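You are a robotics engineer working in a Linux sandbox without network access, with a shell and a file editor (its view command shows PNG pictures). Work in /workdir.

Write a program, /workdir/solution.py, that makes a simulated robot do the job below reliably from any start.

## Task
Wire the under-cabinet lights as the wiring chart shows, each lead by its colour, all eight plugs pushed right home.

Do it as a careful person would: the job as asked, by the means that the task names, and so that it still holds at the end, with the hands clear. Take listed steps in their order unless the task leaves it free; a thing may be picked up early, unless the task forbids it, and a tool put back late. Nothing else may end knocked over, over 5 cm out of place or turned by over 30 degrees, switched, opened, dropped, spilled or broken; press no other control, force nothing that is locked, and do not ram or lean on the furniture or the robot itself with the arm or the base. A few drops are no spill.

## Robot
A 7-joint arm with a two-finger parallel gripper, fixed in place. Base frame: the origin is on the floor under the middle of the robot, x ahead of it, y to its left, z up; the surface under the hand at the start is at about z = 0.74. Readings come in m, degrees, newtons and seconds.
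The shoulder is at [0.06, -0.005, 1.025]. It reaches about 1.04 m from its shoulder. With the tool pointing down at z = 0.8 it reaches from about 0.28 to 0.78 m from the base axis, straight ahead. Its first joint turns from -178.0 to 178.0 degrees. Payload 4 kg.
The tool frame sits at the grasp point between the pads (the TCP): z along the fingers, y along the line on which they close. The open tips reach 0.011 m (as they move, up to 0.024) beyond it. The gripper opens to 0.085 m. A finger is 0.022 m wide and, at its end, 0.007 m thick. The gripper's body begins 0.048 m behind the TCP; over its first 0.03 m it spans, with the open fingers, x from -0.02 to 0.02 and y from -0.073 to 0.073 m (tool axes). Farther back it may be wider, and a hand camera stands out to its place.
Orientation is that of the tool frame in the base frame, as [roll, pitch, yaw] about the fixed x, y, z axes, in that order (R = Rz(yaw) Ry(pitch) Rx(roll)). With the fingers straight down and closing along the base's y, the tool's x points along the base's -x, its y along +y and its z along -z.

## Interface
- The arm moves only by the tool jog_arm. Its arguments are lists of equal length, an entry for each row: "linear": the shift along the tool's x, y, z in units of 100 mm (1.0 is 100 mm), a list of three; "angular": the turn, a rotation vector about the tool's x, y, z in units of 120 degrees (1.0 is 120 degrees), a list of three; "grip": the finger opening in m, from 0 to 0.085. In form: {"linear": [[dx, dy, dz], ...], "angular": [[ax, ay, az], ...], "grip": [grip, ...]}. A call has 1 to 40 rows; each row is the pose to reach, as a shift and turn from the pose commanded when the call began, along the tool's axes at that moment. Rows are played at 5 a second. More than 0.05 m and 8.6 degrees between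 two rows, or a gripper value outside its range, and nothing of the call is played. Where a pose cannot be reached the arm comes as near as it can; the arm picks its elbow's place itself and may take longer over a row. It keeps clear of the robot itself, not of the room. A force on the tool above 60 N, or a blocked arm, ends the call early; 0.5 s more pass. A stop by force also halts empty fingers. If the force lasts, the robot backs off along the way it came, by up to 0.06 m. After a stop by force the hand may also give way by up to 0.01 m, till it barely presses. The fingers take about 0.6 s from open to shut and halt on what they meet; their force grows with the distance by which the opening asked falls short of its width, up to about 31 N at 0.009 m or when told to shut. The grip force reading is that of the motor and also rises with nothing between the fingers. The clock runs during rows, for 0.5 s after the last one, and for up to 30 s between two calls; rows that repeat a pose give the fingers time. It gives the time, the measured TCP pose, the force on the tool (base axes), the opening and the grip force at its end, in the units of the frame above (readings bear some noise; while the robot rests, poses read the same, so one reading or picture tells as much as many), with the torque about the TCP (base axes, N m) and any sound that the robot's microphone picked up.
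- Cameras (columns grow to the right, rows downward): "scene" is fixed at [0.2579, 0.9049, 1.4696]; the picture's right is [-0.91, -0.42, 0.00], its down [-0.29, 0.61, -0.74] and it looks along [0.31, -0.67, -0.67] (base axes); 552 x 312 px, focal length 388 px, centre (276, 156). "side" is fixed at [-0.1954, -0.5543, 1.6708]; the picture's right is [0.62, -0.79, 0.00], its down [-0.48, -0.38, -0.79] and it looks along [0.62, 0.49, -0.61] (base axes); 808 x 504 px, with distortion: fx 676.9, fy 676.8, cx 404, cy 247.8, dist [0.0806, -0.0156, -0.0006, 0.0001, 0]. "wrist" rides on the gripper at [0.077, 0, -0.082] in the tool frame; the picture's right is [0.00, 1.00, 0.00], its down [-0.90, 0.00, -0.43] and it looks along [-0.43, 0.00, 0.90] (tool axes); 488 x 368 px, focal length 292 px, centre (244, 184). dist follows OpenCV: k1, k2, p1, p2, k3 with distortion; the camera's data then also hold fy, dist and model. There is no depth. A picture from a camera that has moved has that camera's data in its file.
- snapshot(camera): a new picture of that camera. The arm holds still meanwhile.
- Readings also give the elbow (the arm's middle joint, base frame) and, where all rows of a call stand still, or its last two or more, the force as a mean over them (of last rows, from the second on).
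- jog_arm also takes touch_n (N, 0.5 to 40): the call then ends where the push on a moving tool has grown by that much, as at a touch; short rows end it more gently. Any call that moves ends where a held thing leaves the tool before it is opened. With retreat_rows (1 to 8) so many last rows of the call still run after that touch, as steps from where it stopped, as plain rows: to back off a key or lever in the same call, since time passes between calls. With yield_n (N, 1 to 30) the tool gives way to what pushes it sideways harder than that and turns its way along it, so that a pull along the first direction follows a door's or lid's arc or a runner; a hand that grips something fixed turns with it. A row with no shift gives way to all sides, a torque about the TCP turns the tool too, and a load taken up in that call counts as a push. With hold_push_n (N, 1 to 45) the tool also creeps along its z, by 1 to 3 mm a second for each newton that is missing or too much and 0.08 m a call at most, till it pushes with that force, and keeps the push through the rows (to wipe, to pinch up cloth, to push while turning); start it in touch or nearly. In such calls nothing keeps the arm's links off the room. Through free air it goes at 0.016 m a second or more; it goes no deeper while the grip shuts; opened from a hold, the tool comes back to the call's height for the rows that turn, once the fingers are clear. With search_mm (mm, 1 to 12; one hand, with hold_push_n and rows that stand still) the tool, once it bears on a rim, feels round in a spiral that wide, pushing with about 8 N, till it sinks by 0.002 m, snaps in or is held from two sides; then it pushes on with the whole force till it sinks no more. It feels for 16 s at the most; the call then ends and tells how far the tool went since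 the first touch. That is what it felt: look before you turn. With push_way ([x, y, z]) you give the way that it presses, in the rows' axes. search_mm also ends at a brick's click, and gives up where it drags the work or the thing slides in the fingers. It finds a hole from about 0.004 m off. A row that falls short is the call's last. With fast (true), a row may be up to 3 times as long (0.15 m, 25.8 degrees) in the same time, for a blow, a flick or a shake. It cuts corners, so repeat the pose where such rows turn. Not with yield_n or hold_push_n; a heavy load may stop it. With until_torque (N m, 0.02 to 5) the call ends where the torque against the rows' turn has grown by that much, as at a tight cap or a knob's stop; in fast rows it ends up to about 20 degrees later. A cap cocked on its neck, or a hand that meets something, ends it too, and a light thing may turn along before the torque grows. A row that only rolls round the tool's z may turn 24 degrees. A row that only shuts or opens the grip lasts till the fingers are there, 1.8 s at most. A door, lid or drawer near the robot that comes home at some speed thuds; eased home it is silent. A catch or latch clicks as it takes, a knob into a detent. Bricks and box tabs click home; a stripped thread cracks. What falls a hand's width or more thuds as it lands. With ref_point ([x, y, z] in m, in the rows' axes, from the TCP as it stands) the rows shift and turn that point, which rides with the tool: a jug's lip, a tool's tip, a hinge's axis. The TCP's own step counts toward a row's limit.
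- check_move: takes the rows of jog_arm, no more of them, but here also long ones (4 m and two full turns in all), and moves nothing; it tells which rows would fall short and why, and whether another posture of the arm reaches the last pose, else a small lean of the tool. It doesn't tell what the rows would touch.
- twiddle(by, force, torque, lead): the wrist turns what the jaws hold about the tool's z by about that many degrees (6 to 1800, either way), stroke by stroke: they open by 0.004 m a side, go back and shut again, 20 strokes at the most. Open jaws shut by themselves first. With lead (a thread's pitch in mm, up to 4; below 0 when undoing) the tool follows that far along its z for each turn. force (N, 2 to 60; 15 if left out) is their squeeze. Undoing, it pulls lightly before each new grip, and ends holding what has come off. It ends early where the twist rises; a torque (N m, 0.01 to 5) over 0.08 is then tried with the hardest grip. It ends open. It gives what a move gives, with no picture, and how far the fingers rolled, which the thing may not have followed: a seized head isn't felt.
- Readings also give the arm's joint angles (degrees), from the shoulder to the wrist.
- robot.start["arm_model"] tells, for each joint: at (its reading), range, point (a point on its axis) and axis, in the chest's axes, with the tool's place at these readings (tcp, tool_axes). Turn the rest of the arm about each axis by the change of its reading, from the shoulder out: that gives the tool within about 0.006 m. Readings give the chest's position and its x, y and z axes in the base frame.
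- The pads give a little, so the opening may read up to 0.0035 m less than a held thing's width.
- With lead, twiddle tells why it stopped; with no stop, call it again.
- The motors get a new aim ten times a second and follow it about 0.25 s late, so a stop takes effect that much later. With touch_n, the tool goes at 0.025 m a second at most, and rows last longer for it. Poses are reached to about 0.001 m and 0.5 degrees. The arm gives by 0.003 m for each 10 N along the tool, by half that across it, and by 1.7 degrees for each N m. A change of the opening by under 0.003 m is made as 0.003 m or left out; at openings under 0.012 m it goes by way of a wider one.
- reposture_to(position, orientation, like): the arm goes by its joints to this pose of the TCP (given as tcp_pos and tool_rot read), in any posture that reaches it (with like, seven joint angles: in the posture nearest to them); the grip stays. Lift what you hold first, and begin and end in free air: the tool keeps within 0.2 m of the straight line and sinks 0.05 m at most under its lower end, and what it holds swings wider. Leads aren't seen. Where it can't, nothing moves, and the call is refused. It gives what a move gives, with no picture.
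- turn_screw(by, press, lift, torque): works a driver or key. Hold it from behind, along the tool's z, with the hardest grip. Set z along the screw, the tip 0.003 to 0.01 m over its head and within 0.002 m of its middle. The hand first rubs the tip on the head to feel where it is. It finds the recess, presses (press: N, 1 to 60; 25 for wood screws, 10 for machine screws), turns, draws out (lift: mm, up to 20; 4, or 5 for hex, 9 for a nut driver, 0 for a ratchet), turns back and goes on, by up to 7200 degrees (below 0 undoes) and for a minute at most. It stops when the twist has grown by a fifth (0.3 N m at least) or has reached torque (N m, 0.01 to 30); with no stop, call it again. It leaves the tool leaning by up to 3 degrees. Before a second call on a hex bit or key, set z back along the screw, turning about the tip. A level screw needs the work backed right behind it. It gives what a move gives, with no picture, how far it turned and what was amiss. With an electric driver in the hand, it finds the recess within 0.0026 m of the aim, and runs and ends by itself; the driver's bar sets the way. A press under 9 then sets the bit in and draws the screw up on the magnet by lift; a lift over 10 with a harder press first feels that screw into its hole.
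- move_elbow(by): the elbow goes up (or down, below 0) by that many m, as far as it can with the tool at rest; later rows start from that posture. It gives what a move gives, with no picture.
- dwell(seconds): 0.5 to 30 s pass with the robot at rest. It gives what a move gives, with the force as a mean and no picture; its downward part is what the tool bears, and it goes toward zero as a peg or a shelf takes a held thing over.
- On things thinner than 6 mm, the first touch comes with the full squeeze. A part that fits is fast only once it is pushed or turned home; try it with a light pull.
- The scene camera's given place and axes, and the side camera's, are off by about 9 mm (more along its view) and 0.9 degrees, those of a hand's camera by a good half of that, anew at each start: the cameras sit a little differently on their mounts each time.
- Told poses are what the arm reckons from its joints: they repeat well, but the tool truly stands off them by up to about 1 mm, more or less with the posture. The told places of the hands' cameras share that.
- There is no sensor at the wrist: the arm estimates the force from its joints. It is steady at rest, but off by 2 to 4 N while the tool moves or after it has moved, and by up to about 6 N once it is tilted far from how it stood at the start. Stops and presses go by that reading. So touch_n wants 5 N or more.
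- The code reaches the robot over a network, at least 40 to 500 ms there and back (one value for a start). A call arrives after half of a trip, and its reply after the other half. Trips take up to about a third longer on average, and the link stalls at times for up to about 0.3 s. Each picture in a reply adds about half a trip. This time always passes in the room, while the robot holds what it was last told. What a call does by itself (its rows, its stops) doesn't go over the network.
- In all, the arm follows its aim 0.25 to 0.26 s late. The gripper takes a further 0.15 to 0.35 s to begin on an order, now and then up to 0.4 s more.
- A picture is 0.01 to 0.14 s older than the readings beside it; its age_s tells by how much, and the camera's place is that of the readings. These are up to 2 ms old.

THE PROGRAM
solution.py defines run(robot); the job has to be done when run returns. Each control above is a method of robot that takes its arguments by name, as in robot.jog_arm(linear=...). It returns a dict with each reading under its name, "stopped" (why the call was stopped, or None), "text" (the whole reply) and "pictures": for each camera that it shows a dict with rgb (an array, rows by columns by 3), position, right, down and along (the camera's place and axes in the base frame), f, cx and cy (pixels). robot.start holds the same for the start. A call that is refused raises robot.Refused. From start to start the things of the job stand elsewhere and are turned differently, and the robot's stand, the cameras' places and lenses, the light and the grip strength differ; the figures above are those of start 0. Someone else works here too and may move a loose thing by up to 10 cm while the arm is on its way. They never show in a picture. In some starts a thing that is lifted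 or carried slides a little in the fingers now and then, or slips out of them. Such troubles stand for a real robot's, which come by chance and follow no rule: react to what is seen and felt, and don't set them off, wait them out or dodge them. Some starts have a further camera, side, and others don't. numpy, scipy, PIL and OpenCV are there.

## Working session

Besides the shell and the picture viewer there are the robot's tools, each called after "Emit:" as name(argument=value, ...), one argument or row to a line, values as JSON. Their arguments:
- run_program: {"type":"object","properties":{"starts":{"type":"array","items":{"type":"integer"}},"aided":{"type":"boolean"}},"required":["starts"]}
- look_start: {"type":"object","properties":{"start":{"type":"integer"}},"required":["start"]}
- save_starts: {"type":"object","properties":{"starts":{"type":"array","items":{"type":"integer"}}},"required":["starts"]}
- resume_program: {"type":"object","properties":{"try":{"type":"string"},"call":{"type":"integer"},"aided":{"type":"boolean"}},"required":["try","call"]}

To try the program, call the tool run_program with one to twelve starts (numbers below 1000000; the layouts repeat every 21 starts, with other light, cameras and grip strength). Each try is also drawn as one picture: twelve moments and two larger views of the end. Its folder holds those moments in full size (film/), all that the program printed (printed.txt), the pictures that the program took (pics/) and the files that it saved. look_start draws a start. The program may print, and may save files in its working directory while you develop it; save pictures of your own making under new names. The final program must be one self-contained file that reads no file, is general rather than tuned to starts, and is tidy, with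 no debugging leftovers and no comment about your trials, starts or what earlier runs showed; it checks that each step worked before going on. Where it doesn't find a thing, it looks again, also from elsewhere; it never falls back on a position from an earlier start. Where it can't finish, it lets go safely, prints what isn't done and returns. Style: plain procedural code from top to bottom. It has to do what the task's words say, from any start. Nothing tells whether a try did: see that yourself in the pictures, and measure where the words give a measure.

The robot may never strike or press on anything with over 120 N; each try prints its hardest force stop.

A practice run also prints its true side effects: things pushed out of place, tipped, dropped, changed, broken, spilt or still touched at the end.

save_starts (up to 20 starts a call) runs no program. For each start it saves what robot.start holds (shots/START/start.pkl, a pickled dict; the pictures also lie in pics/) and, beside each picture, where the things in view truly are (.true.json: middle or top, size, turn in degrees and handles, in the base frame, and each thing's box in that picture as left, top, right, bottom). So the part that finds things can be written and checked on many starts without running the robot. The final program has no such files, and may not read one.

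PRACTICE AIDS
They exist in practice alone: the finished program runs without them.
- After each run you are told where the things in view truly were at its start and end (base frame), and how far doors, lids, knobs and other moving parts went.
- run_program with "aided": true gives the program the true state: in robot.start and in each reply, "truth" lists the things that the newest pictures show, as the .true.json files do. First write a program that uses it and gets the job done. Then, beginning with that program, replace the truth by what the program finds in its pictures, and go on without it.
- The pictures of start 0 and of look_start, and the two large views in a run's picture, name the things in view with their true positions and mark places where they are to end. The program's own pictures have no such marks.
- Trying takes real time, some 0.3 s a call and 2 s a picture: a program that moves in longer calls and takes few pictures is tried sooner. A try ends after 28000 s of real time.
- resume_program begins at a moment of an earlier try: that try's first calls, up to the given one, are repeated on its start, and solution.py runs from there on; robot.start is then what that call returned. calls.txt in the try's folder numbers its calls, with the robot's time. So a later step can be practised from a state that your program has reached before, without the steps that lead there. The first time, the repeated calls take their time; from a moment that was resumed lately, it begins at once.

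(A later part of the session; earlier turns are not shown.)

View /workdir/v/a.png

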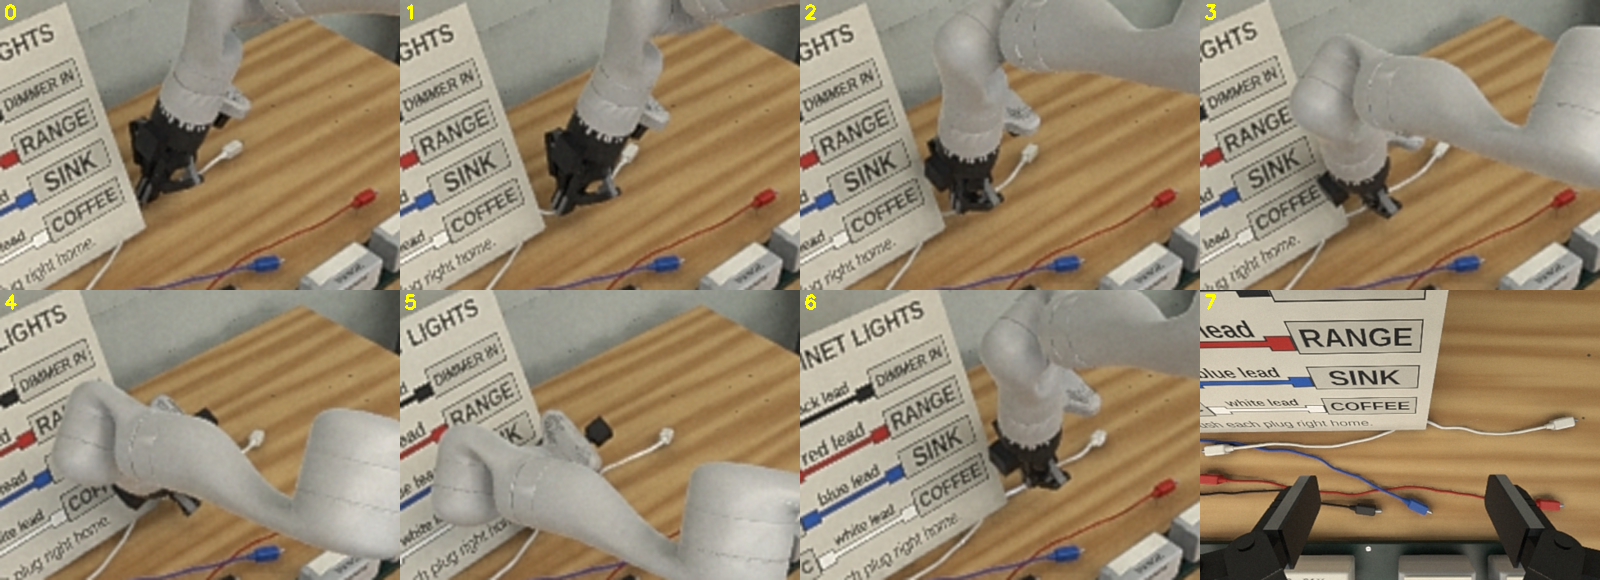

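```bash
cd /workdir && wc -l src/*.py && cat src/a_head.py src/b_arm.py src/c_camera.py
```

```text
   43 src/a_head.py
  164 src/b_arm.py
  208 src/c_camera.py
  212 src/d_leads.py
  132 src/e_plan.py
  138 src/f_hands.py
   20 src/g_run.py
   54 src/z_dev.py
  971 total
"""Plugs the four leads of the under-cabinet lights into the rail, as the wiring chart shows."""
from functools import cache
from itertools import permutations, product
from types import SimpleNamespace

import cv2
import numpy as np
from scipy import ndimage, sparse
from scipy.optimize import least_squares
from scipy.sparse.csgraph import dijkstra
from scipy.spatial.transform import Rotation

X, Y, Z = np.eye(3)

# The wiring chart, and the sockets as they follow each other along the rail, measured from its middle (m).
WIRING = {"black": ("OUT", "IN"), "red": ("A", "RANGE"), "blue": ("B", "SINK"), "white": ("C", "COFFEE")}
SOCKETS = {"SINK": 0.355, "OUT": 0.225, "IN": 0.078, "A": 0.026, "B": -0.026, "C": -0.078,
           "RANGE": -0.225, "COFFEE": -0.355}

# Sizes of the parts (m). Depths count from the sockets' face, heights from the floor.
TABLE, BOARD_TOP, SOCKET_Z, BOX_TOP = 0.740, 0.756, 0.7755, 0.806
BOARD_FRONT, BOX_BACK, SCREW_DEPTH, BOARD_BACK = -0.007, 0.045, 0.0545, 0.062
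BOARD_HALF, BOXES_HALF, SCREWS = 0.42, 0.405, (0.40, 0.13, -0.13, -0.40)
CHART_DEPTH, CHART_HEIGHT = 0.193, 0.265
PLUG_RADIUS, PLUG_HALF = 0.0075, 0.015
LEAD_LENGTH = {"black": 0.385, "red": 0.505, "blue": 0.585, "white": 0.523}

# Colours, on a scale on which the wooden top's green is 1.
WOOD = np.array([1.23, 1.0, 0.70])
CORD_SHADES = {"black": (0.33, 0.30, 0.27), "red": (1.1, 0.42, 0.36), "blue": (0.45, 0.58, 0.98), "white": (1.4, 1.37, 1.3)}

# The arm and the hand (m).
SHOULDER = np.array([0.06, 0.0, 1.025])
UPPER_ARM, FOREARM, WRIST_TO_TCP, WRIST_NEAR, WRIST_FAR = 0.4208, 0.3143, 0.3095, 0.262, 0.718
CAMERA, CAMERA_PITCH = np.array([0.077, 0.0, -0.082]), np.radians(25)
TIP, PAD_HALF, BITE, OPEN = 0.0237, 0.011, 0.008, 0.085
DOWN = np.diag([1.0, -1.0, -1.0])

# Heights at which a plug lies and is carried over the rail, and from which the hand comes down on it (m).
LYING, CARRIED, HOVER = TABLE + PLUG_RADIUS, 0.86, 0.08
HIGH = 0.93
MAP_STEP = 0.002


# ---------------------------------------------------------------- the arm

def pose_of(reading):
    return np.array(reading["tcp_pos"], float), Rotation.from_euler("xyz", reading["tool_rot"], degrees=True).as_matrix()


def turn(rotation_vector):
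    return cv2.Rodrigues(np.asarray(rotation_vector, float))[0]


def heading(angle):
    return np.array([np.cos(angle), np.sin(angle), 0.0])


def frame_of(angle, tilt, roll):
    """A plug's axes: x along its pin, which points along the angle and dips by the tilt."""
    return turn(angle * Z) @ turn(tilt * Y) @ turn(roll * X)


def angle_of(vector):
    return np.arctan2(vector[1], vector[0])


def wrapped(angle):
    return (angle + np.pi) % (2 * np.pi) - np.pi


def wrist_of(place, axes):
    """Where the wrist stands, seen from the shoulder."""
    return place - WRIST_TO_TCP * axes[:, 2] - SHOULDER


def tilt_and_yaw(axes, near):
    """Splits tool axes into a tilt from the vertical and a yaw, counted in the turn nearest to the given one."""
    hinge = np.array([axes[1, 2], -axes[0, 2], 0.0])
    size = np.linalg.norm(hinge)
    tilt = hinge / max(size, 1e-9) * np.arctan2(size, -axes[2, 2])
    return tilt, near + wrapped(angle_of(turn(-tilt) @ axes[:, 0]) - near)


def posture(place, axes):
    """The joint angles (degrees) that give a pose with the elbow straight up; None if the wrist can't get there."""
    wrist = wrist_of(place, axes)
    span, bearing = np.linalg.norm(wrist), angle_of(wrist)
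    if not WRIST_NEAR < span < WRIST_FAR:
        return None
    elbow = np.arccos((span ** 2 - UPPER_ARM ** 2 - FOREARM ** 2) / (2 * UPPER_ARM * FOREARM))
    shoulder = np.arccos(wrist[2] / span) - np.arcsin(FOREARM * np.sin(elbow) / span)
    hand = (turn(bearing * Z) @ turn((shoulder + elbow) * Y)).T @ axes
    twist, bend = np.arctan2(hand[1, 2], hand[0, 2]), np.arccos(hand[2, 2])
    return np.degrees([bearing, shoulder, 0.0, elbow, -twist, bend, np.arctan2(hand[2, 1], hand[2, 0])])


def reachable(place, axes):
    """Whether the arm gets to a pose with its last two joints clear of their stops."""
    joints = posture(place, axes)
    return joints is not None and joints[5] < 108 and abs(joints[6]) < 162


def way_to(job, place, axes, step, gently=False):
    """Poses along the straight line to a pose, turning the way round that the last joint allows.

    A gentle way starts and ends slowly and takes long enough not to set a hanging lead swinging."""
    wound = angle_of(wrist_of(job.place, job.axes)) + np.radians(job.reading["joint angles"][6])
    start = np.r_[(job.place, *tilt_and_yaw(job.axes, wound))]
    end = np.r_[place, start[3:]] if axes is None else np.r_[(place, *tilt_and_yaw(axes, angle_of(wrist_of(place, axes))))]
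    change = end - start
    count = int(np.ceil(max(1, np.linalg.norm(change[:3]) / step, np.linalg.norm(change[3:]) / np.radians(7.5))))
    shares = np.linspace(0, 1, count + 1)
    if gently:
        shares = (1 - np.cos(np.linspace(0, np.pi, max(int(1.6 * count), 20) + 2))) / 2
    states = start + np.outer(shares[1:], change)
    return [(state[:3], turn(state[3:6]) @ turn(state[6] * Z) @ DOWN) for state in states]


def note(job, reading):
    job.reading = reading
    job.place, job.axes = pose_of(reading)


def move(job, place, axes=None, grip=None, step=0.04, gently=False, **stops):
    """Takes the tool straight to a pose; False if it was stopped or fell short."""
    job.grip = job.grip if grip is None else grip
    poses = way_to(job, place, axes, step, gently)
    for first in range(0, len(poses), 40):
        rows = poses[first:first + 40]
        linear = [(job.axes.T @ (p - job.place) / 0.1).tolist() for p, _ in rows]
        angular = [(Rotation.from_matrix(job.axes.T @ a).as_rotvec(degrees=True) / 120).tolist() for _, a in rows]
        note(job, job.robot.jog_arm(linear=linear, angular=angular, grip=[float(job.grip)] * len(rows), **stops))
        if job.reading["stopped"] or "out of reach" in job.reading["text"]:
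            return False
    return True


def set_grip(job, opening):
    job.grip = opening
    note(job, job.robot.jog_arm(linear=[[0.0] * 3] * 2, angular=[[0.0] * 3] * 2, grip=[float(opening)] * 2))


def swing(job, place, axes):
    """Goes by the joints to a pose high over the table, so that the elbow, which wanders in straight moves, is up again."""
    try:
        note(job, job.robot.reposture_to(position=place.tolist(), like=posture(place, axes).tolist(),
                                         orientation=Rotation.from_matrix(axes).as_euler("xyz", degrees=True).tolist()))
    except job.robot.Refused:
        move(job, place, axes)


def rise(job, height):
    """Lifts the fingertips straight up to a height, if they are below it."""
    missing = height - (job.place + TIP * job.axes[:, 2])[2]
    if missing > 0.002:
        move(job, job.place + missing * Z, step=0.03)


def finger_outline(opening, side):
    """Points on the edges of one finger and its links, in the tool frame."""
    ups = np.arange(0, 0.09, 0.008)
    halves = np.interp(ups, (0.02, 0.047), (PAD_HALF, 0.02))
    outsides = np.interp(ups, (0.012, 0.03, 0.047, 0.088), (opening / 2 + 0.0075, opening / 2 + 0.014, opening / 2 + 0.032, 0.07))
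    tip = np.interp(opening, (0.03, OPEN), (TIP, 0.012))
    return np.array([(x, side * y, tip - up) for up, half, outside in zip(ups, halves, outsides)
                     for x in (-half, half) for y in (opening / 2, outside)])


def block(low, high):
    return np.array(list(product(*zip(low, high))))


@cache
def hand_outline(opening):
    """Points on the fingers, the camera and the wrist, in the tool frame."""
    wrist = [0.05 * heading(angle) - back * Z for angle in np.radians(np.arange(0, 360, 45)) for back in (0.1, 0.17, 0.24)]
    camera = block(CAMERA - (0.015, 0.045, 0.025), CAMERA + (0.018, 0.045, 0.008))
    return np.vstack([finger_outline(opening, -1), finger_outline(opening, 1), camera, wrist])


def ground(job, points):
    """The height of the rail or the chart under points, with a margin all round; 0 over the bare table."""
    depth, across = points[..., 0] - job.face, abs(points[..., 1] - job.middle)
    height = (BOARD_TOP + 0.002) * ((depth > BOARD_FRONT - 0.002) & (depth < BOARD_BACK + 0.002) & (across < BOARD_HALF + 0.002))
    height = np.where((depth > -0.002) & (depth < BOX_BACK + 0.002) & (across < BOXES_HALF + 0.002), BOX_TOP, height)
    if job.chart:
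        local = (points - job.chart.foot) @ job.chart.axes
        slope = CHART_HEIGHT * (1 - (abs(local[..., 0] - CHART_DEPTH / 2) - 0.003) / (CHART_DEPTH / 2))
        height = np.where((slope > 0) & (abs(local[..., 1]) < job.chart.half + 0.008), TABLE + slope, height)
    return height


def has_room(job, place, axes, opening):
    points = place + hand_outline(opening) @ axes.T
    return bool(np.all(points[:, 2] > ground(job, points)))


def travel(job, place, axes, grip):
    """Takes the empty hand to a pose, over the rail and round the chart."""
    rise(job, BOX_TOP + 0.02)
    if job.chart and not all(has_room(job, *pose, grip) for pose in way_to(job, place, axes, 0.02)):
        before = np.array([job.chart.foot[0] - 0.14, np.inf, np.inf])
        move(job, np.minimum(job.place, before))
        move(job, np.minimum(place, before), axes, grip)
    return move(job, place, axes, grip)


# ---------------------------------------------------------------- pictures

def project(view, mount, points):
    """The pixels of points, with the error of the camera's mount (a shift and a turn) put right."""
    local = (points - view.place - view.axes @ mount[:3]) @ (view.axes @ turn(mount[3:]))
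    return local[..., :2] / np.maximum(local[..., 2:], 0.02) * view.f + view.centre


def make_view(picture, reading):
    """A picture with its colours scaled so that the wooden top has the same colour in any light."""
    left, _, right = np.linalg.svd(np.array([picture[key] for key in ("right", "down", "along")], float).T)
    rgb = np.asarray(picture["rgb"], np.float32) + 2
    red, green, blue = np.moveaxis(cv2.GaussianBlur(rgb, (0, 0), 1.5), -1, 0)
    wood = (red > 1.02 * green) & (red < 1.6 * green) & (blue < 0.82 * green) & (green > 45)
    gains = WOOD / (np.median(rgb[wood], axis=0) if wood.any() else 150)
    place, axes = pose_of(reading)
    return SimpleNamespace(place=np.array(picture["position"], float), axes=left @ right, f=picture["f"],
                           centre=np.array([picture["cx"], picture["cy"]]) - 0.5, rgb=rgb * gains.astype(np.float32),
                           fingers=[place + finger_outline(reading["opening"], side) @ axes.T for side in (-1, 1)])


def look(job):
    return make_view(job.robot.snapshot(camera="wrist")["pictures"]["wrist"], job.reading)


def view_pose(target, distance):
    """A pose from which the camera looks down on a point as steeply as the arm can with its wrist well out, or None."""
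    outward = angle_of(target - SHOULDER)
    for lean, turned in product(np.radians((0, 8, -8, 16, -16, 24, -24, 32, 40, 48)), (0, 0.3, 0.6)):
        tilt = turn(lean * np.cross(heading(outward), Z))
        axes = tilt @ turn(turned * outward * Z) @ turn(-CAMERA_PITCH * Y) @ DOWN
        place = target + distance * tilt @ Z - axes @ CAMERA
        if reachable(place, axes) and np.linalg.norm(wrist_of(place, axes)[:2]) > 0.3:
            return place, axes
    return None


def look_at(job, targets, distance):
    """Views of points on the table, taken in turn with the fingers wide open."""
    views = []
    for pose in (view_pose(target, distance) for target in targets):
        if pose and pose[0][2] > HIGH:
            limit = job.chart.foot[0] - 0.05 if job.chart else np.inf
            if job.place[2] < HIGH or job.grip < OPEN:
                travel(job, np.array([min(job.place[0], limit), job.place[1], max(job.place[2], HIGH + 0.01)]), job.axes, OPEN)
            swing(job, *pose)
        elif pose:
            travel(job, *pose, OPEN)
        views += [look(job)] if pose else []
    return views


def outline(view, mount, solids, margin):
    """The pixels that convex solids cover in a view."""
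    covered = np.zeros(view.rgb.shape[:2], np.uint8)
    for solid in solids:
        cv2.fillConvexPoly(covered, cv2.convexHull(project(view, mount, solid).round().astype(np.int32)), 1)
    return cv2.dilate(covered, np.ones((2 * margin + 1,) * 2, np.uint8))


def sample(view, mount, points, solids=()):
    """The colours that a view shows at a grid of points, and where neither fingers nor solids hide them."""
    hidden = outline(view, mount, view.fingers, 8 if mount.any() else 16) | outline(view, mount, solids, 1)
    pixels = project(view, mount, points).astype(np.float32)
    return (cv2.remap(view.rgb, pixels, None, cv2.INTER_LINEAR),
            cv2.remap(np.pad(1 - hidden[2:-2, 2:-2], 2), pixels, None, cv2.INTER_NEAREST) > 0)


def plane(origin, first, second, counts, step):
    """A grid of points, whose rows follow the first axis and whose columns the second."""
    return origin + step * (np.arange(counts[0])[:, None, None] * first + np.arange(counts[1])[None, :, None] * second)


def mosaic(views, mount, points, solids=()):
    """The map of a level grid of points, each from the view that looks down on it most steeply."""
    colours, steepest = np.zeros(points.shape, np.float32), np.zeros(points.shape[:2])
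    for view in views:
        rgb, seen = sample(view, mount, points, solids)
        ray = view.place - points
        steepness = seen * ray[..., 2] / np.linalg.norm(ray, axis=-1)
        better = steepness > steepest
        colours[better], steepest[better] = rgb[better], steepness[better]
    return colours, steepest > 0


def is_wood(colours):
    red, green, blue = np.moveaxis(colours, -1, 0)
    return (red > 1.08 * green) & (red < 1.55 * green) & (blue < 0.85 * green) & (green > 0.4)


# ---------------------------------------------------------------- the rail

def find_board(views):
    """Rough x of the sockets' face and y of the middle, from the rail's dark board; None if it isn't in view."""
    points = plane(np.array([0.25, -0.8, BOARD_TOP]), X, Y, (300, 900), MAP_STEP)
    colours, seen = mosaic(views, np.zeros(6), points)
    colours = cv2.GaussianBlur(colours, (0, 0), 0.7)
    wood = (seen & is_wood(colours)).astype(np.float32)
    dark = (seen & (colours[..., 1] > 1.03 * colours[..., 0]) & (colours[..., 1] < 0.5)).astype(np.float32)
    length = int(2 * BOARD_HALF / MAP_STEP)
    inside, ledge = np.zeros((2, 36, length + 40), np.float32)
    inside[:28, 20:-20] = ledge[22:28, 20:-20] = 1
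    fit = cv2.matchTemplate(wood, 1 - 2 * inside, cv2.TM_CCORR) + 2 * cv2.matchTemplate(dark, ledge, cv2.TM_CCORR)
    _, _, _, (column, row) = cv2.minMaxLoc(fit)
    if dark[row + 22:row + 28, column + 20:column + 20 + length].mean() < 0.4:
        return None
    back, middle, _ = points[row + 28, column + 20 + length // 2]
    return back - BOARD_BACK, middle


def find_mark(view, mount, guess, kind, spread):
    """The pixel of a socket's hole, a ringed hole or a screw's head near a guessed point, or None."""
    step, half = 0.0004, 13
    count = int(spread / step)
    first = X if kind == "screw" else Z
    corner = guess - (count + half) * step * (first + Y)
    rgb, seen = sample(view, mount, plane(corner, first, Y, (2 * (count + half) + 1,) * 2, step))
    if seen.mean() < 0.9:
        return None
    radius = step * np.hypot(*np.mgrid[-half:half + 1, -half:half + 1])
    pattern = {"hole": radius > 0.0035, "ring": abs(radius - 0.0037) < 0.0005, "screw": radius < 0.0035}[kind]
    match = cv2.matchTemplate(rgb.mean(-1), cv2.GaussianBlur(pattern.astype(np.float32), (0, 0), 1.3), cv2.TM_CCOEFF_NORMED)
    _, best, _, (column, row) = cv2.minMaxLoc(match)
    if best < (0.55 if kind == "ring" else 0.75):
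        return None
    return project(view, mount, guess + step * ((row - count) * first + (column - count) * Y))


def measure_rail(views, face, middle):
    """Fits the sockets' places and the error of the camera's mount to the holes and screws in the views.

    Returns the mount, the sockets' places and how many views agree on each."""
    kinds = ["ring" if name == "OUT" else "hole" for name in SOCKETS] + ["screw"] * len(SCREWS)
    heights = np.array([SOCKET_Z] * len(SOCKETS) + [BOARD_TOP] * len(SCREWS))
    depths = np.array([0.0] * len(SOCKETS) + [SCREW_DEPTH] * len(SCREWS))
    nominal = np.array([*SOCKETS.values(), *SCREWS])

    def marks(fit):
        return np.c_[fit[6] + depths + fit[8] * nominal, fit[7] + nominal + fit[9:], heights]

    def misses(fit):
        points = marks(fit)
        return np.array([project(views[v], fit[:6], points[m]) - pixel for v, m, pixel in sightings]).reshape(-1, 2)

    def residual(fit):
        return np.r_[misses(fit).ravel(), fit[:3] / 0.01, fit[3:6] / 0.015, fit[8] / 0.01, fit[9:] / 0.001]

    fit = np.r_[np.zeros(6), face, middle, 0.0, np.zeros(len(kinds))]
    for spread in (0.017, 0.007, 0.004):
        sightings = []
        for (v, view), (m, point) in product(enumerate(views), enumerate(marks(fit))):
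            ray = (view.place - point) / np.linalg.norm(view.place - point)
            facing = ray[2] > 0.7 if kinds[m] == "screw" else ray[0] < -0.35 and abs(ray[1]) < 0.55
            pixel = find_mark(view, fit[:6], point, kinds[m], spread) if facing else None
            if pixel is not None:
                sightings.append((v, m, pixel))
        for loss in ("soft_l1", "cauchy"):
            fit = least_squares(residual, fit, loss=loss, x_scale=0.001).x
    agreeing = [m for (_, m, _), miss in zip(sightings, misses(fit)) if np.linalg.norm(miss) < 2.5]
    return fit[:6], dict(zip(SOCKETS, marks(fit))), np.bincount(agreeing, minlength=len(kinds))[:len(SOCKETS)]


def face_view(job, place):
    """A view of the sockets' face, with the camera at a place before it and turned round as far as the wrist allows."""
    for yaw in np.radians((180, 170, -170, 160, -160, 150, -150)):
        axes = turn(yaw * Z) @ turn(np.radians(20) * Y) @ DOWN
        if reachable(place - axes @ CAMERA, axes):
            move(job, place - axes @ CAMERA, axes)
            return [look(job)]
    return []


def learn_rail(job):
    """Finds the rail and its sockets and trues up the camera on them; False if they aren't all seen."""
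    views = []
    for x in (0.52, 0.62, 0.42):
        views += look_at(job, [np.array([x, y, TABLE]) for y in (-0.12, 0.2, 0.52)], 0.36)
        board = find_board(views)
        if board:
            break
    else:
        return False
    face, middle = board
    for shift in (0.0, 0.05, -0.05):
        for y in (0.28, 0.07, -0.07, -0.28):
            views += face_view(job, np.array([face - 0.115, middle + y + shift, 0.94]))
        views += look_at(job, [np.array([face + 0.025 + shift, middle + y, BOARD_TOP]) for y in (0.13, -0.13)], 0.2)
        job.mount, job.sockets, sightings = measure_rail(views, face, middle)
        if sightings.min() >= 1 and sightings.sum() >= 10:
            job.face, job.middle, _ = np.mean(list(job.sockets.values()), axis=0)
            return True
    return False


def solids(job):
    """What hides the table from the camera: the rail in short lengths, the plugs in it and the chart."""
    found = []
    for front, back, half, top in ((BOARD_FRONT, BOARD_BACK, BOARD_HALF, BOARD_TOP), (0.0, BOX_BACK, BOXES_HALF, BOX_TOP)):
        cuts = job.middle + np.linspace(-half, half, 7)
        found += [block((job.face + front, right, TABLE), (job.face + back, left, top)) for right, left in zip(cuts, cuts[1:])]
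    found += [job.sockets[name] + block((-0.036, -0.011, -0.011), (0.0, 0.011, 0.011)) for name in job.home]
    if job.chart:
        section = ((-0.002, 0.0), (CHART_DEPTH, 0.0), (CHART_DEPTH / 2, CHART_HEIGHT))
        found.append(np.array([job.chart.foot + job.chart.axes @ (x, side * (job.chart.half + 0.004), z)
                               for x, z in section for side in (-1, 1)]))
    return found
```

```bash
cd /workdir && cat src/d_leads.py
```

```text
# ---------------------------------------------------------------- the leads

def ramp(values, low, high):
    return np.clip((values - low) / (high - low), 0, 1)


def plug_scores(colours, seen):
    """How much every point of a map looks like a plug of each colour (0 to 1)."""
    red, green, blue = np.moveaxis(np.log(np.maximum(colours, 0.02)), -1, 0)
    reddish, bluish = ramp(red - green, 0.42, 0.68), ramp(blue - red, 0.2, 0.55)
    scores = {"red": reddish, "blue": bluish,
              "black": ramp(-green, 0.4, 0.7) * ramp(blue - red, -0.6, -0.4) * (1 - reddish) * (1 - bluish),
              "white": ramp(blue - red, -0.42, -0.2) * (1 - bluish) * ramp(green, -0.2, 0.05)}
    return {colour: (score * seen).astype(np.float32) for colour, score in scores.items()}


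def cord_scores(colours, seen):
    """The same for thin cords, whose hue runs into the wood's: by the nearest of the leads' and the wood's shades."""
    shades = [CORD_SHADES[colour] for colour in WIRING] + [light * WOOD for light in (0.52, 0.7, 0.95, 1.2)]
    distances = np.array([((np.sqrt(colours) - np.sqrt(shade, dtype=np.float32)) ** 2).sum(-1) for shade in shades])
    weights = np.exp((distances.min(0) - distances) / 0.02)
    return dict(zip(WIRING, seen * weights / weights.sum(0)))


def plug_pattern(angle, step):
    """Weights that match a plug whose pin points along the angle; the body's full match is 1."""
    half = int(0.036 / step)
    x, y = step * np.mgrid[-half:half + 1, -half:half + 1]
    along, across = x * np.cos(angle) + y * np.sin(angle), abs(y * np.cos(angle) - x * np.sin(angle))

    def patch(rear, front, inner, outer):
        inside = (np.clip(np.minimum(along - rear, front - along) / step + 0.5, 0, 1)
                  * np.clip(np.minimum(across - inner, outer - across) / step + 0.5, 0, 1))
        return inside / inside.sum()

    pattern = (patch(-0.014, 0.014, -1, 0.008) + 0.15 * patch(-0.026, -0.014, -1, 0.004) + 0.1 * patch(-0.035, -0.026, -1, 0.003)
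               - 0.6 * patch(-0.014, 0.014, 0.008, 0.014) - 0.25 * patch(0.014, 0.022, 0.0035, 0.009)
               - 0.15 * patch(-0.022, -0.014, 0.0055, 0.009) - 0.2 * patch(0.025, 0.034, -1, 0.004))
    return pattern.astype(np.float32)


def best_plugs(score, points, step, angles, count):
    """The best matches of a plug in a colour's map, as plugs with a place and the angle of the pin."""
    best, best_angle, plugs = np.zeros_like(score), np.zeros_like(score), []
    for angle in angles:
        fit = cv2.filter2D(score, -1, plug_pattern(angle, step), borderType=cv2.BORDER_CONSTANT)
        best_angle[fit > best] = angle
        best = np.maximum(best, fit)
    while len(plugs) < count and best.max() > 0.68:
        cell = np.unravel_index(best.argmax(), best.shape)
        plugs.append(SimpleNamespace(place=points[cell].copy(), angle=float(best_angle[cell]), tilt=0.0))
        away = points - points[cell]
        best[(np.linalg.norm(away, axis=-1) < 0.03) & (abs(away @ heading(best_angle[cell] + np.pi / 2)) < 0.012)] = 0
    return plugs


def silhouette(view, mount, pixels, pose, blur):
    """How far pixels are covered by a plug at a pose (x, y, z, angle, tilt, roll): its rounded body and the cord's sleeve."""
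    frame = frame_of(*pose[3:])
    rear, front = project(view, mount, pose[:3] + np.outer((-0.01, 0.01), frame[:, 0]))
    ways = angle_of(front - rear) + np.radians(np.arange(0, 360, 10))
    normals = np.array([np.cos(ways), np.sin(ways)])
    scale = view.f / ((pose[:3] - view.place) @ view.axes[:, 2])
    outside = np.inf
    for centres, radii in ((block((-0.012, -0.0045, -0.0045), (0.012, 0.0045, 0.0045)), np.full(8, 0.003)),
                           (np.outer((-0.015, -0.025), X), np.array([0.0047, 0.0028]))):
        extent = (project(view, mount, pose[:3] + centres @ frame.T) @ normals + scale * radii[:, None]).max(0)
        outside = np.minimum(outside, (pixels @ normals - extent).max(-1))
    return ramp(-outside, -blur, blur)


def measure_plug(job, views, plug):
    """The plug's place, angle and tilt in space, fitted to two close views; None if they don't show it near the expected place."""
    step, count = 0.0007, 85
    points = plane(plug.place - count * step * (X + Y), X, Y, (2 * count + 1,) * 2, step)
    shown, matrix, sums = [], np.zeros((3, 3)), np.zeros(3)
    for view in views:
        colours, seen = sample(view, job.mount, points, solids(job))
        score = plug_scores(colours, seen)[plug.colour]
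        found = best_plugs(score, points, step, plug.angle + np.radians(np.arange(-42, 43, 6)), 1)
        if not found:
            return None
        near = seen & (np.linalg.norm(points - found[0].place, axis=-1) < 0.03)
        near &= abs((points - found[0].place) @ heading(found[0].angle + np.pi / 2)) < 0.016
        shown.append((view, project(view, job.mount, points[near]), score[near]))
        ray = found[0].place - view.place - view.axes @ job.mount[:3]
        across = np.eye(3) - np.outer(ray, ray) / (ray @ ray)
        matrix, sums = matrix + across, sums + across @ found[0].place

    def residual(pose, blur):
        return np.concatenate([silhouette(view, job.mount, pixels, pose, blur) - score for view, pixels, score in shown])

    pose = np.r_[np.linalg.solve(matrix, sums), found[0].angle, 0.0, 0.2]
    for blur in (4.0, 1.5):
        pose = least_squares(residual, pose, args=(blur,), x_scale=(0.001,) * 3 + (0.05,) * 3, ftol=1e-4, max_nfev=25).x
    if not TABLE + 0.003 < pose[2] < TABLE + 0.04 or abs(pose[4]) > np.radians(60):
        return None
    resting = LYING + PLUG_HALF * abs(np.sin(pose[4]))
    pose[2] = resting if pose[2] < resting + 0.0035 else pose[2] - 0.0015
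    return SimpleNamespace(colour=plug.colour, place=pose[:3], angle=pose[3], tilt=pose[4])


def find_chart(colours, seen, points):
    """The middle, axes and half width of the chart's front foot, or None if it isn't in view."""
    paper = seen & (colours[..., 2] > 0.82 * colours[..., 0]) & (colours[..., 1] > 0.6)
    paper = ndimage.binary_opening(ndimage.binary_closing(paper, np.ones((2, 2))), np.ones((4, 20)))
    labels, count = ndimage.label(paper)
    for label in np.argsort(-np.bincount(labels.ravel())[1:])[:min(count, 3)] + 1:
        columns = np.flatnonzero((labels == label).any(0))
        edge = points[(labels == label)[:, columns].argmax(0), columns]
        third = len(edge) // 3
        if third < 25:
            continue
        slope = np.median((edge[third:, 0] - edge[:-third, 0]) / (edge[third:, 1] - edge[:-third, 1]))
        offset = np.median(edge[:, 0] - slope * edge[:, 1])
        ys = edge[abs(edge[:, 0] - slope * edge[:, 1] - offset) < 0.005, 1]
        if len(ys) > 70 and np.ptp(ys) < 0.5:
            middle = (ys.min() + ys.max()) / 2
            return SimpleNamespace(foot=np.array([offset + slope * middle, middle, TABLE]),
                                   axes=turn(-np.arctan(slope) * Z), half=np.ptp(ys) / 2)
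    return None


def cell_of(table, place):
    cell = np.round((place - table.points[0, 0])[..., :2] / MAP_STEP).astype(int)
    return tuple(np.moveaxis(np.clip(cell, 0, np.array(table.points.shape[:2]) - 1), -1, 0))


def trace_cord(table, colour, start, end):
    """The cells of the cheapest way between two places on the map, which runs over the lead's own colour."""
    covered = np.maximum(np.max(list(table.cords.values()), axis=0), ~table.seen)
    cost = 1 + (1 - table.cords[colour]) * (4 + 12 * (1 - covered))
    index = np.arange(cost.size).reshape(cost.shape)
    pairs = ((index[:-1], index[1:], 1), (index[:, :-1], index[:, 1:], 1),
             (index[:-1, :-1], index[1:, 1:], 1.4), (index[:-1, 1:], index[1:, :-1], 1.4))
    first, second = (np.concatenate([pair[k].ravel() for pair in pairs]) for k in (0, 1))
    length = np.concatenate([np.full(pair[0].size, pair[2]) for pair in pairs])
    graph = sparse.csr_matrix((length * (cost.flat[first] + cost.flat[second]), (first, second)), shape=(cost.size,) * 2)
    way, goal = [index[cell_of(table, start)]], index[cell_of(table, end)]
    _, previous = dijkstra(graph, directed=False, indices=goal, return_predecessors=True)
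    while way[-1] != goal:
        way.append(previous[way[-1]])
    return np.unravel_index(way, cost.shape)


def free_sockets(job, colour):
    return [name for name in WIRING[colour] if name not in job.home]


def map_table(job, views):
    """What lies on the table: each colour's map, and the loose plugs of each lead."""
    points = plane(np.array([job.face - 0.3, job.middle - 0.7, LYING]), X, Y, (390, 700), MAP_STEP)
    behind = points[int((0.3 + BOARD_BACK + 0.05) / MAP_STEP):] - PLUG_RADIUS * Z
    chart = find_chart(*mosaic(views, job.mount, behind), behind)
    if chart and (not job.chart or chart.half > job.chart.half - 0.02):
        job.chart = chart
    colours, seen = mosaic(views, job.mount, points, solids(job))
    wood = (seen & is_wood(colours)) | (ground(job, points) > 0) | ndimage.binary_dilation(ground(job, points) > 0, iterations=8) & ~seen
    seen &= cv2.morphologyEx(wood.astype(np.uint8), cv2.MORPH_CLOSE, np.ones((23, 23), np.uint8)) > 0
    scores = plug_scores(colours, seen)
    table = SimpleNamespace(points=points, seen=seen, plugs={}, cords=cord_scores(colours, seen))
    for colour in WIRING:
        wanted = len(free_sockets(job, colour))
        table.plugs[colour] = best_plugs(scores[colour], points, MAP_STEP, np.radians(np.arange(0, 360, 12)), wanted) if wanted else []
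    return table


def anchor_of(job, colour):
    """Where the cord leaves the lead's plug that is home, or None if neither is."""
    return next((job.sockets[name] - 0.042 * X for name in WIRING[colour] if name in job.home), None)


def trace_leads(job, table):
    """Notes for each loose plug its cord's way, and how far along it other cords lie on top."""
    ways = {}
    for colour, plugs in table.plugs.items():
        ends = [plug.place for plug in plugs] + [anchor_of(job, colour)]
        if len(ends) > 1 and ends[1] is not None:
            ways[colour] = trace_cord(table, colour, ends[0], ends[1])
    for colour, plugs in table.plugs.items():
        way, under = np.zeros((0, 3)), np.zeros(0, bool)
        if colour in ways:
            way = table.points[ways[colour]]
            under = np.zeros(len(way), bool)
            for other in set(ways) - {colour}:
                near = np.linalg.norm(way[:, None] - table.points[ways[other]], axis=-1).min(1) < 0.004
                for plug in table.plugs[other]:
                    near |= np.linalg.norm(way - plug.place, axis=-1) < 0.017
                under |= near & (table.cords[other][ways[colour]] > 0.35)
        for plug, order in zip(plugs, (1, -1)):
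            plug.colour, plug.cord = colour, way[::order]
            plug.crossings = np.flatnonzero(np.diff(under[::order].astype(int), prepend=0) > 0) / max(len(way), 1)


def begun(job):
    return [colour for colour in WIRING if len(free_sockets(job, colour)) == 1]


def survey(job):
    """Maps the table, in ever wider rounds till the loose plug of a begun lead, or else every loose plug, is found."""
    rounds = [[(-0.12, y) for y in (-0.36, 0.0, 0.36)], [(0.15, y) for y in (-0.34, 0.0, 0.34)],
              [(0.26, 0.5), (0.12, 0.17), (0.12, -0.17), (0.26, -0.5)], [(-0.05, y) for y in (-0.54, -0.18, 0.18, 0.54)]]
    rounds = [[np.array([job.face + x, job.middle + y, TABLE]) for x, y in spots] for spots in rounds]
    views = []
    for targets in [[job.spot]] * len(begun(job)[:1]) + rounds:
        views += look_at(job, sorted(targets, key=lambda target: target[1], reverse=job.place[1] > job.middle), 0.36)
        table = map_table(job, views)
        if all(len(table.plugs[colour]) == len(free_sockets(job, colour)) for colour in begun(job) or WIRING):
            break
    trace_leads(job, table)
    return table
```

```bash
cd /workdir && cat src/e_plan.py
```

```text
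# ---------------------------------------------------------------- planning

def make_hold(plug, pitch, roll, opening):
    """A way to take a plug, with the camera on the pin's side, the wrist leaning back by the pitch and rolled about it.

    The bite is how far the fingertips reach past the plug's axis before the table stops them."""
    frame = frame_of(plug.angle, plug.tilt, roll)
    axes = frame @ turn(-pitch * Y) @ DOWN
    place = plug.place - 0.0025 * frame[:, 0] - (TIP - BITE) * axes[:, 2]
    lowest = (place + hand_outline(opening) @ axes.T)[:, 2].min()
    back = max(TABLE + 0.0008 - lowest, 0) / -axes[2, 2]
    place = place - back * axes[:, 2]
    cost = abs(pitch - np.radians(8)) + abs(roll) + 20 * (0.026 - opening) + 60 * max(0.004 - BITE + back, 0)
    return SimpleNamespace(pitch=pitch, opening=opening, place=place, axes=axes, frame=frame,
                           offset=(place - plug.place) @ frame, bite=BITE - back, cost=cost)


def carry_pose(hold, place, angle):
    """The tool's pose that puts a held plug at a place with its pin along the angle; None if out of reach.

    The plug is rolled, or high up tilted nose up, no more than the arm's reach asks for."""
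    high = place[2] > 1.05
    for lean in np.radians((30, 45, 60, 75, 90) if high else (0, 6, -6, 12, -12, 18, -18, 25, -25)):
        frame = frame_of(angle, -lean, 0.0) if high else frame_of(angle, 0.0, lean)
        pose = place + frame @ hold.offset, frame @ turn(-hold.pitch * Y) @ DOWN
        if reachable(*pose):
            return pose
    return None


def home_of(job, socket):
    return job.sockets[socket] - PLUG_HALF * X


def plan_hold(job, plug, socket):
    """A good hold that takes a plug where it lies and also brings it to its socket, or None."""
    for roll, opening, pitch in product(np.radians((0, 5, -5, 10, -10)), (0.026, 0.021), np.radians((8, 15, 2))):
        hold = make_hold(plug, pitch, roll, opening)
        if fits(job, hold, socket):
            return hold
    holds = (make_hold(plug, pitch, roll, 0.021) for pitch, roll in product(np.radians((22, 29)), np.radians((0, 6, -6, 12, -12))))
    return next((hold for hold in holds if fits(job, hold, socket)), None)


def fits(job, hold, socket):
    return (hold.bite > 0.001 and reachable(hold.place, hold.axes) and reachable(hold.place + HOVER * Z, hold.axes)
            and has_room(job, hold.place, hold.axes, hold.opening)
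            and all(carry_pose(hold, home_of(job, socket) - back * X, 0.0) for back in (0.0, 0.025)))


def clutter(table, place, angle, colour):
    """The share of the ground under a plug and the fingers beside it that other leads take up."""
    along, across = heading(angle), heading(angle + np.pi / 2)
    cells = cell_of(table, plane(place - 0.018 * (along + across), along, across, (17, 19), MAP_STEP))
    return sum(table.cords[other][cells].mean() for other in WIRING if other != colour)


def way_out(job, plug):
    """The first waypoints (place, angle) of a plug just taken: off the table, low out from the chart, then up."""
    place, route = plug.place + 0.02 * Z, []
    if job.chart and place[0] > job.chart.foot[0] - 0.04:
        route = [(place, plug.angle), (np.array([job.chart.foot[0] - 0.08, place[1], place[2]]), plug.angle)]
    return route + [(np.r_[(route[-1][0] if route else place)[:2], CARRIED], plug.angle)]


def way_in(job, socket, behind):
    """The last waypoints before a socket, with the cord trailing towards a place."""
    home = home_of(job, socket)
    side = 1 if behind[1] > home[1] else -1
    return [(np.array([job.face - 0.1, home[1] + 0.02 * side, CARRIED]), -side * np.radians(30)), (home - 0.025 * X + 0.045 * Z, 0.0)]


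def way_over(job, colour, far, spot):
    """Waypoints that peel a lead up till it hangs over its far plug, and set that plug down on a spot."""
    away = (far - SHOULDER) * (1, 1, 0)
    start = far - away * max(1 - 0.72 / np.linalg.norm(away), 0)
    if job.chart:
        start[0] = min(start[0], job.chart.foot[0] - 0.04)
    touching = TABLE + LEAD_LENGTH[colour]
    route = []
    for place, height in ((start, touching - 0.05), (start, touching + 0.1), (spot, touching + 0.1), (spot, touching + 0.02)):
        outward = angle_of(place - SHOULDER)
        route.append((np.r_[place[:2], height] + 0.03 * heading(outward), outward))
    return route


def clear_spot(job, table, colour):
    """The socket to fill first, and the clearest spot before the rail that is a slack lead's length from it."""
    taken = ndimage.gaussian_filter(np.maximum(np.max(list(table.cords.values()), axis=0), 0.3 * ~table.seen), 0.025 / MAP_STEP)
    options = []
    for (socket, other), ahead, slack, side in product(permutations(WIRING[colour]), (0.11, 0.14), (0.11, 0.15, 0.19, 0.23), (1, -1)):
        spot = np.array([job.face - ahead, job.sockets[socket][1] + side * (LEAD_LENGTH[colour] - slack), LYING])
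        reach = np.linalg.norm((spot - SHOULDER)[:2])
        cost = 30 * taken[cell_of(table, spot)] + 2 * slack + abs(spot[1] - job.sockets[other][1])
        options.append((cost + 10 * max(reach - 0.66, 0.34 - reach, 0), socket, spot))
    return min(options, key=lambda option: option[0])[1:]


def plan_lead(job, table, plug, far):
    """The step for a lead's first plug: its far plug is laid before the rail on the way, unless it lies there already."""
    socket = min(WIRING[plug.colour], key=lambda name: 0 if far is None else abs(job.sockets[name][1] - far.place[1]))
    if far and far.place[0] < job.face - 0.06 and np.linalg.norm(far.place - job.sockets[socket]) < LEAD_LENGTH[plug.colour] - 0.08:
        spot, over = far.place, []
    else:
        socket, spot = clear_spot(job, table, plug.colour)
        over = way_over(job, plug.colour, far.place if far else np.array([job.face + 0.1, plug.place[1], LYING]), spot)
    return SimpleNamespace(plug=plug, socket=socket, spot=spot, route=way_out(job, plug) + over + way_in(job, socket, spot))


def failures_at(job, plug):
    return sum(colour == plug.colour and np.linalg.norm(place - plug.place) < 0.05 for colour, place in job.failures)


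def plan_next(job, table):
    """The next step: a begun lead is finished, or taken out again if its loose plug can't be had; else the topmost lead is begun."""
    for colour in begun(job):
        socket, far = free_sockets(job, colour)[0], next(iter(table.plugs[colour]), None)
        if far and failures_at(job, far) < 2 and plan_hold(job, far, socket):
            return SimpleNamespace(plug=far, socket=socket, spot=far.place, route=way_out(job, far) + way_in(job, socket, anchor_of(job, colour)))
        seat = next(name for name in WIRING[colour] if name != socket)
        step = plan_lead(job, table, SimpleNamespace(colour=colour, place=home_of(job, seat) - 0.03 * X, angle=0.0, tilt=0.0), None)
        return SimpleNamespace(seat=seat, **vars(step))
    options = []
    for colour, plugs in table.plugs.items():
        for plug, far in permutations((plugs + [None, None])[:2]):
            step = plug and plan_lead(job, table, plug, far)
            hold = step and plan_hold(job, plug, step.socket)
            if hold:
                cost = hold.cost + 5 * clutter(table, plug.place, plug.angle, colour) + 2 * failures_at(job, plug) + 3 * (far is None)
                options.append((cost + np.sum(5.0 - 3.0 * plug.crossings) + 4 * (np.mean([end.place[0] for end in plugs]) - job.face), step))
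    return min(options, key=lambda option: option[0])[1] if options else None
```

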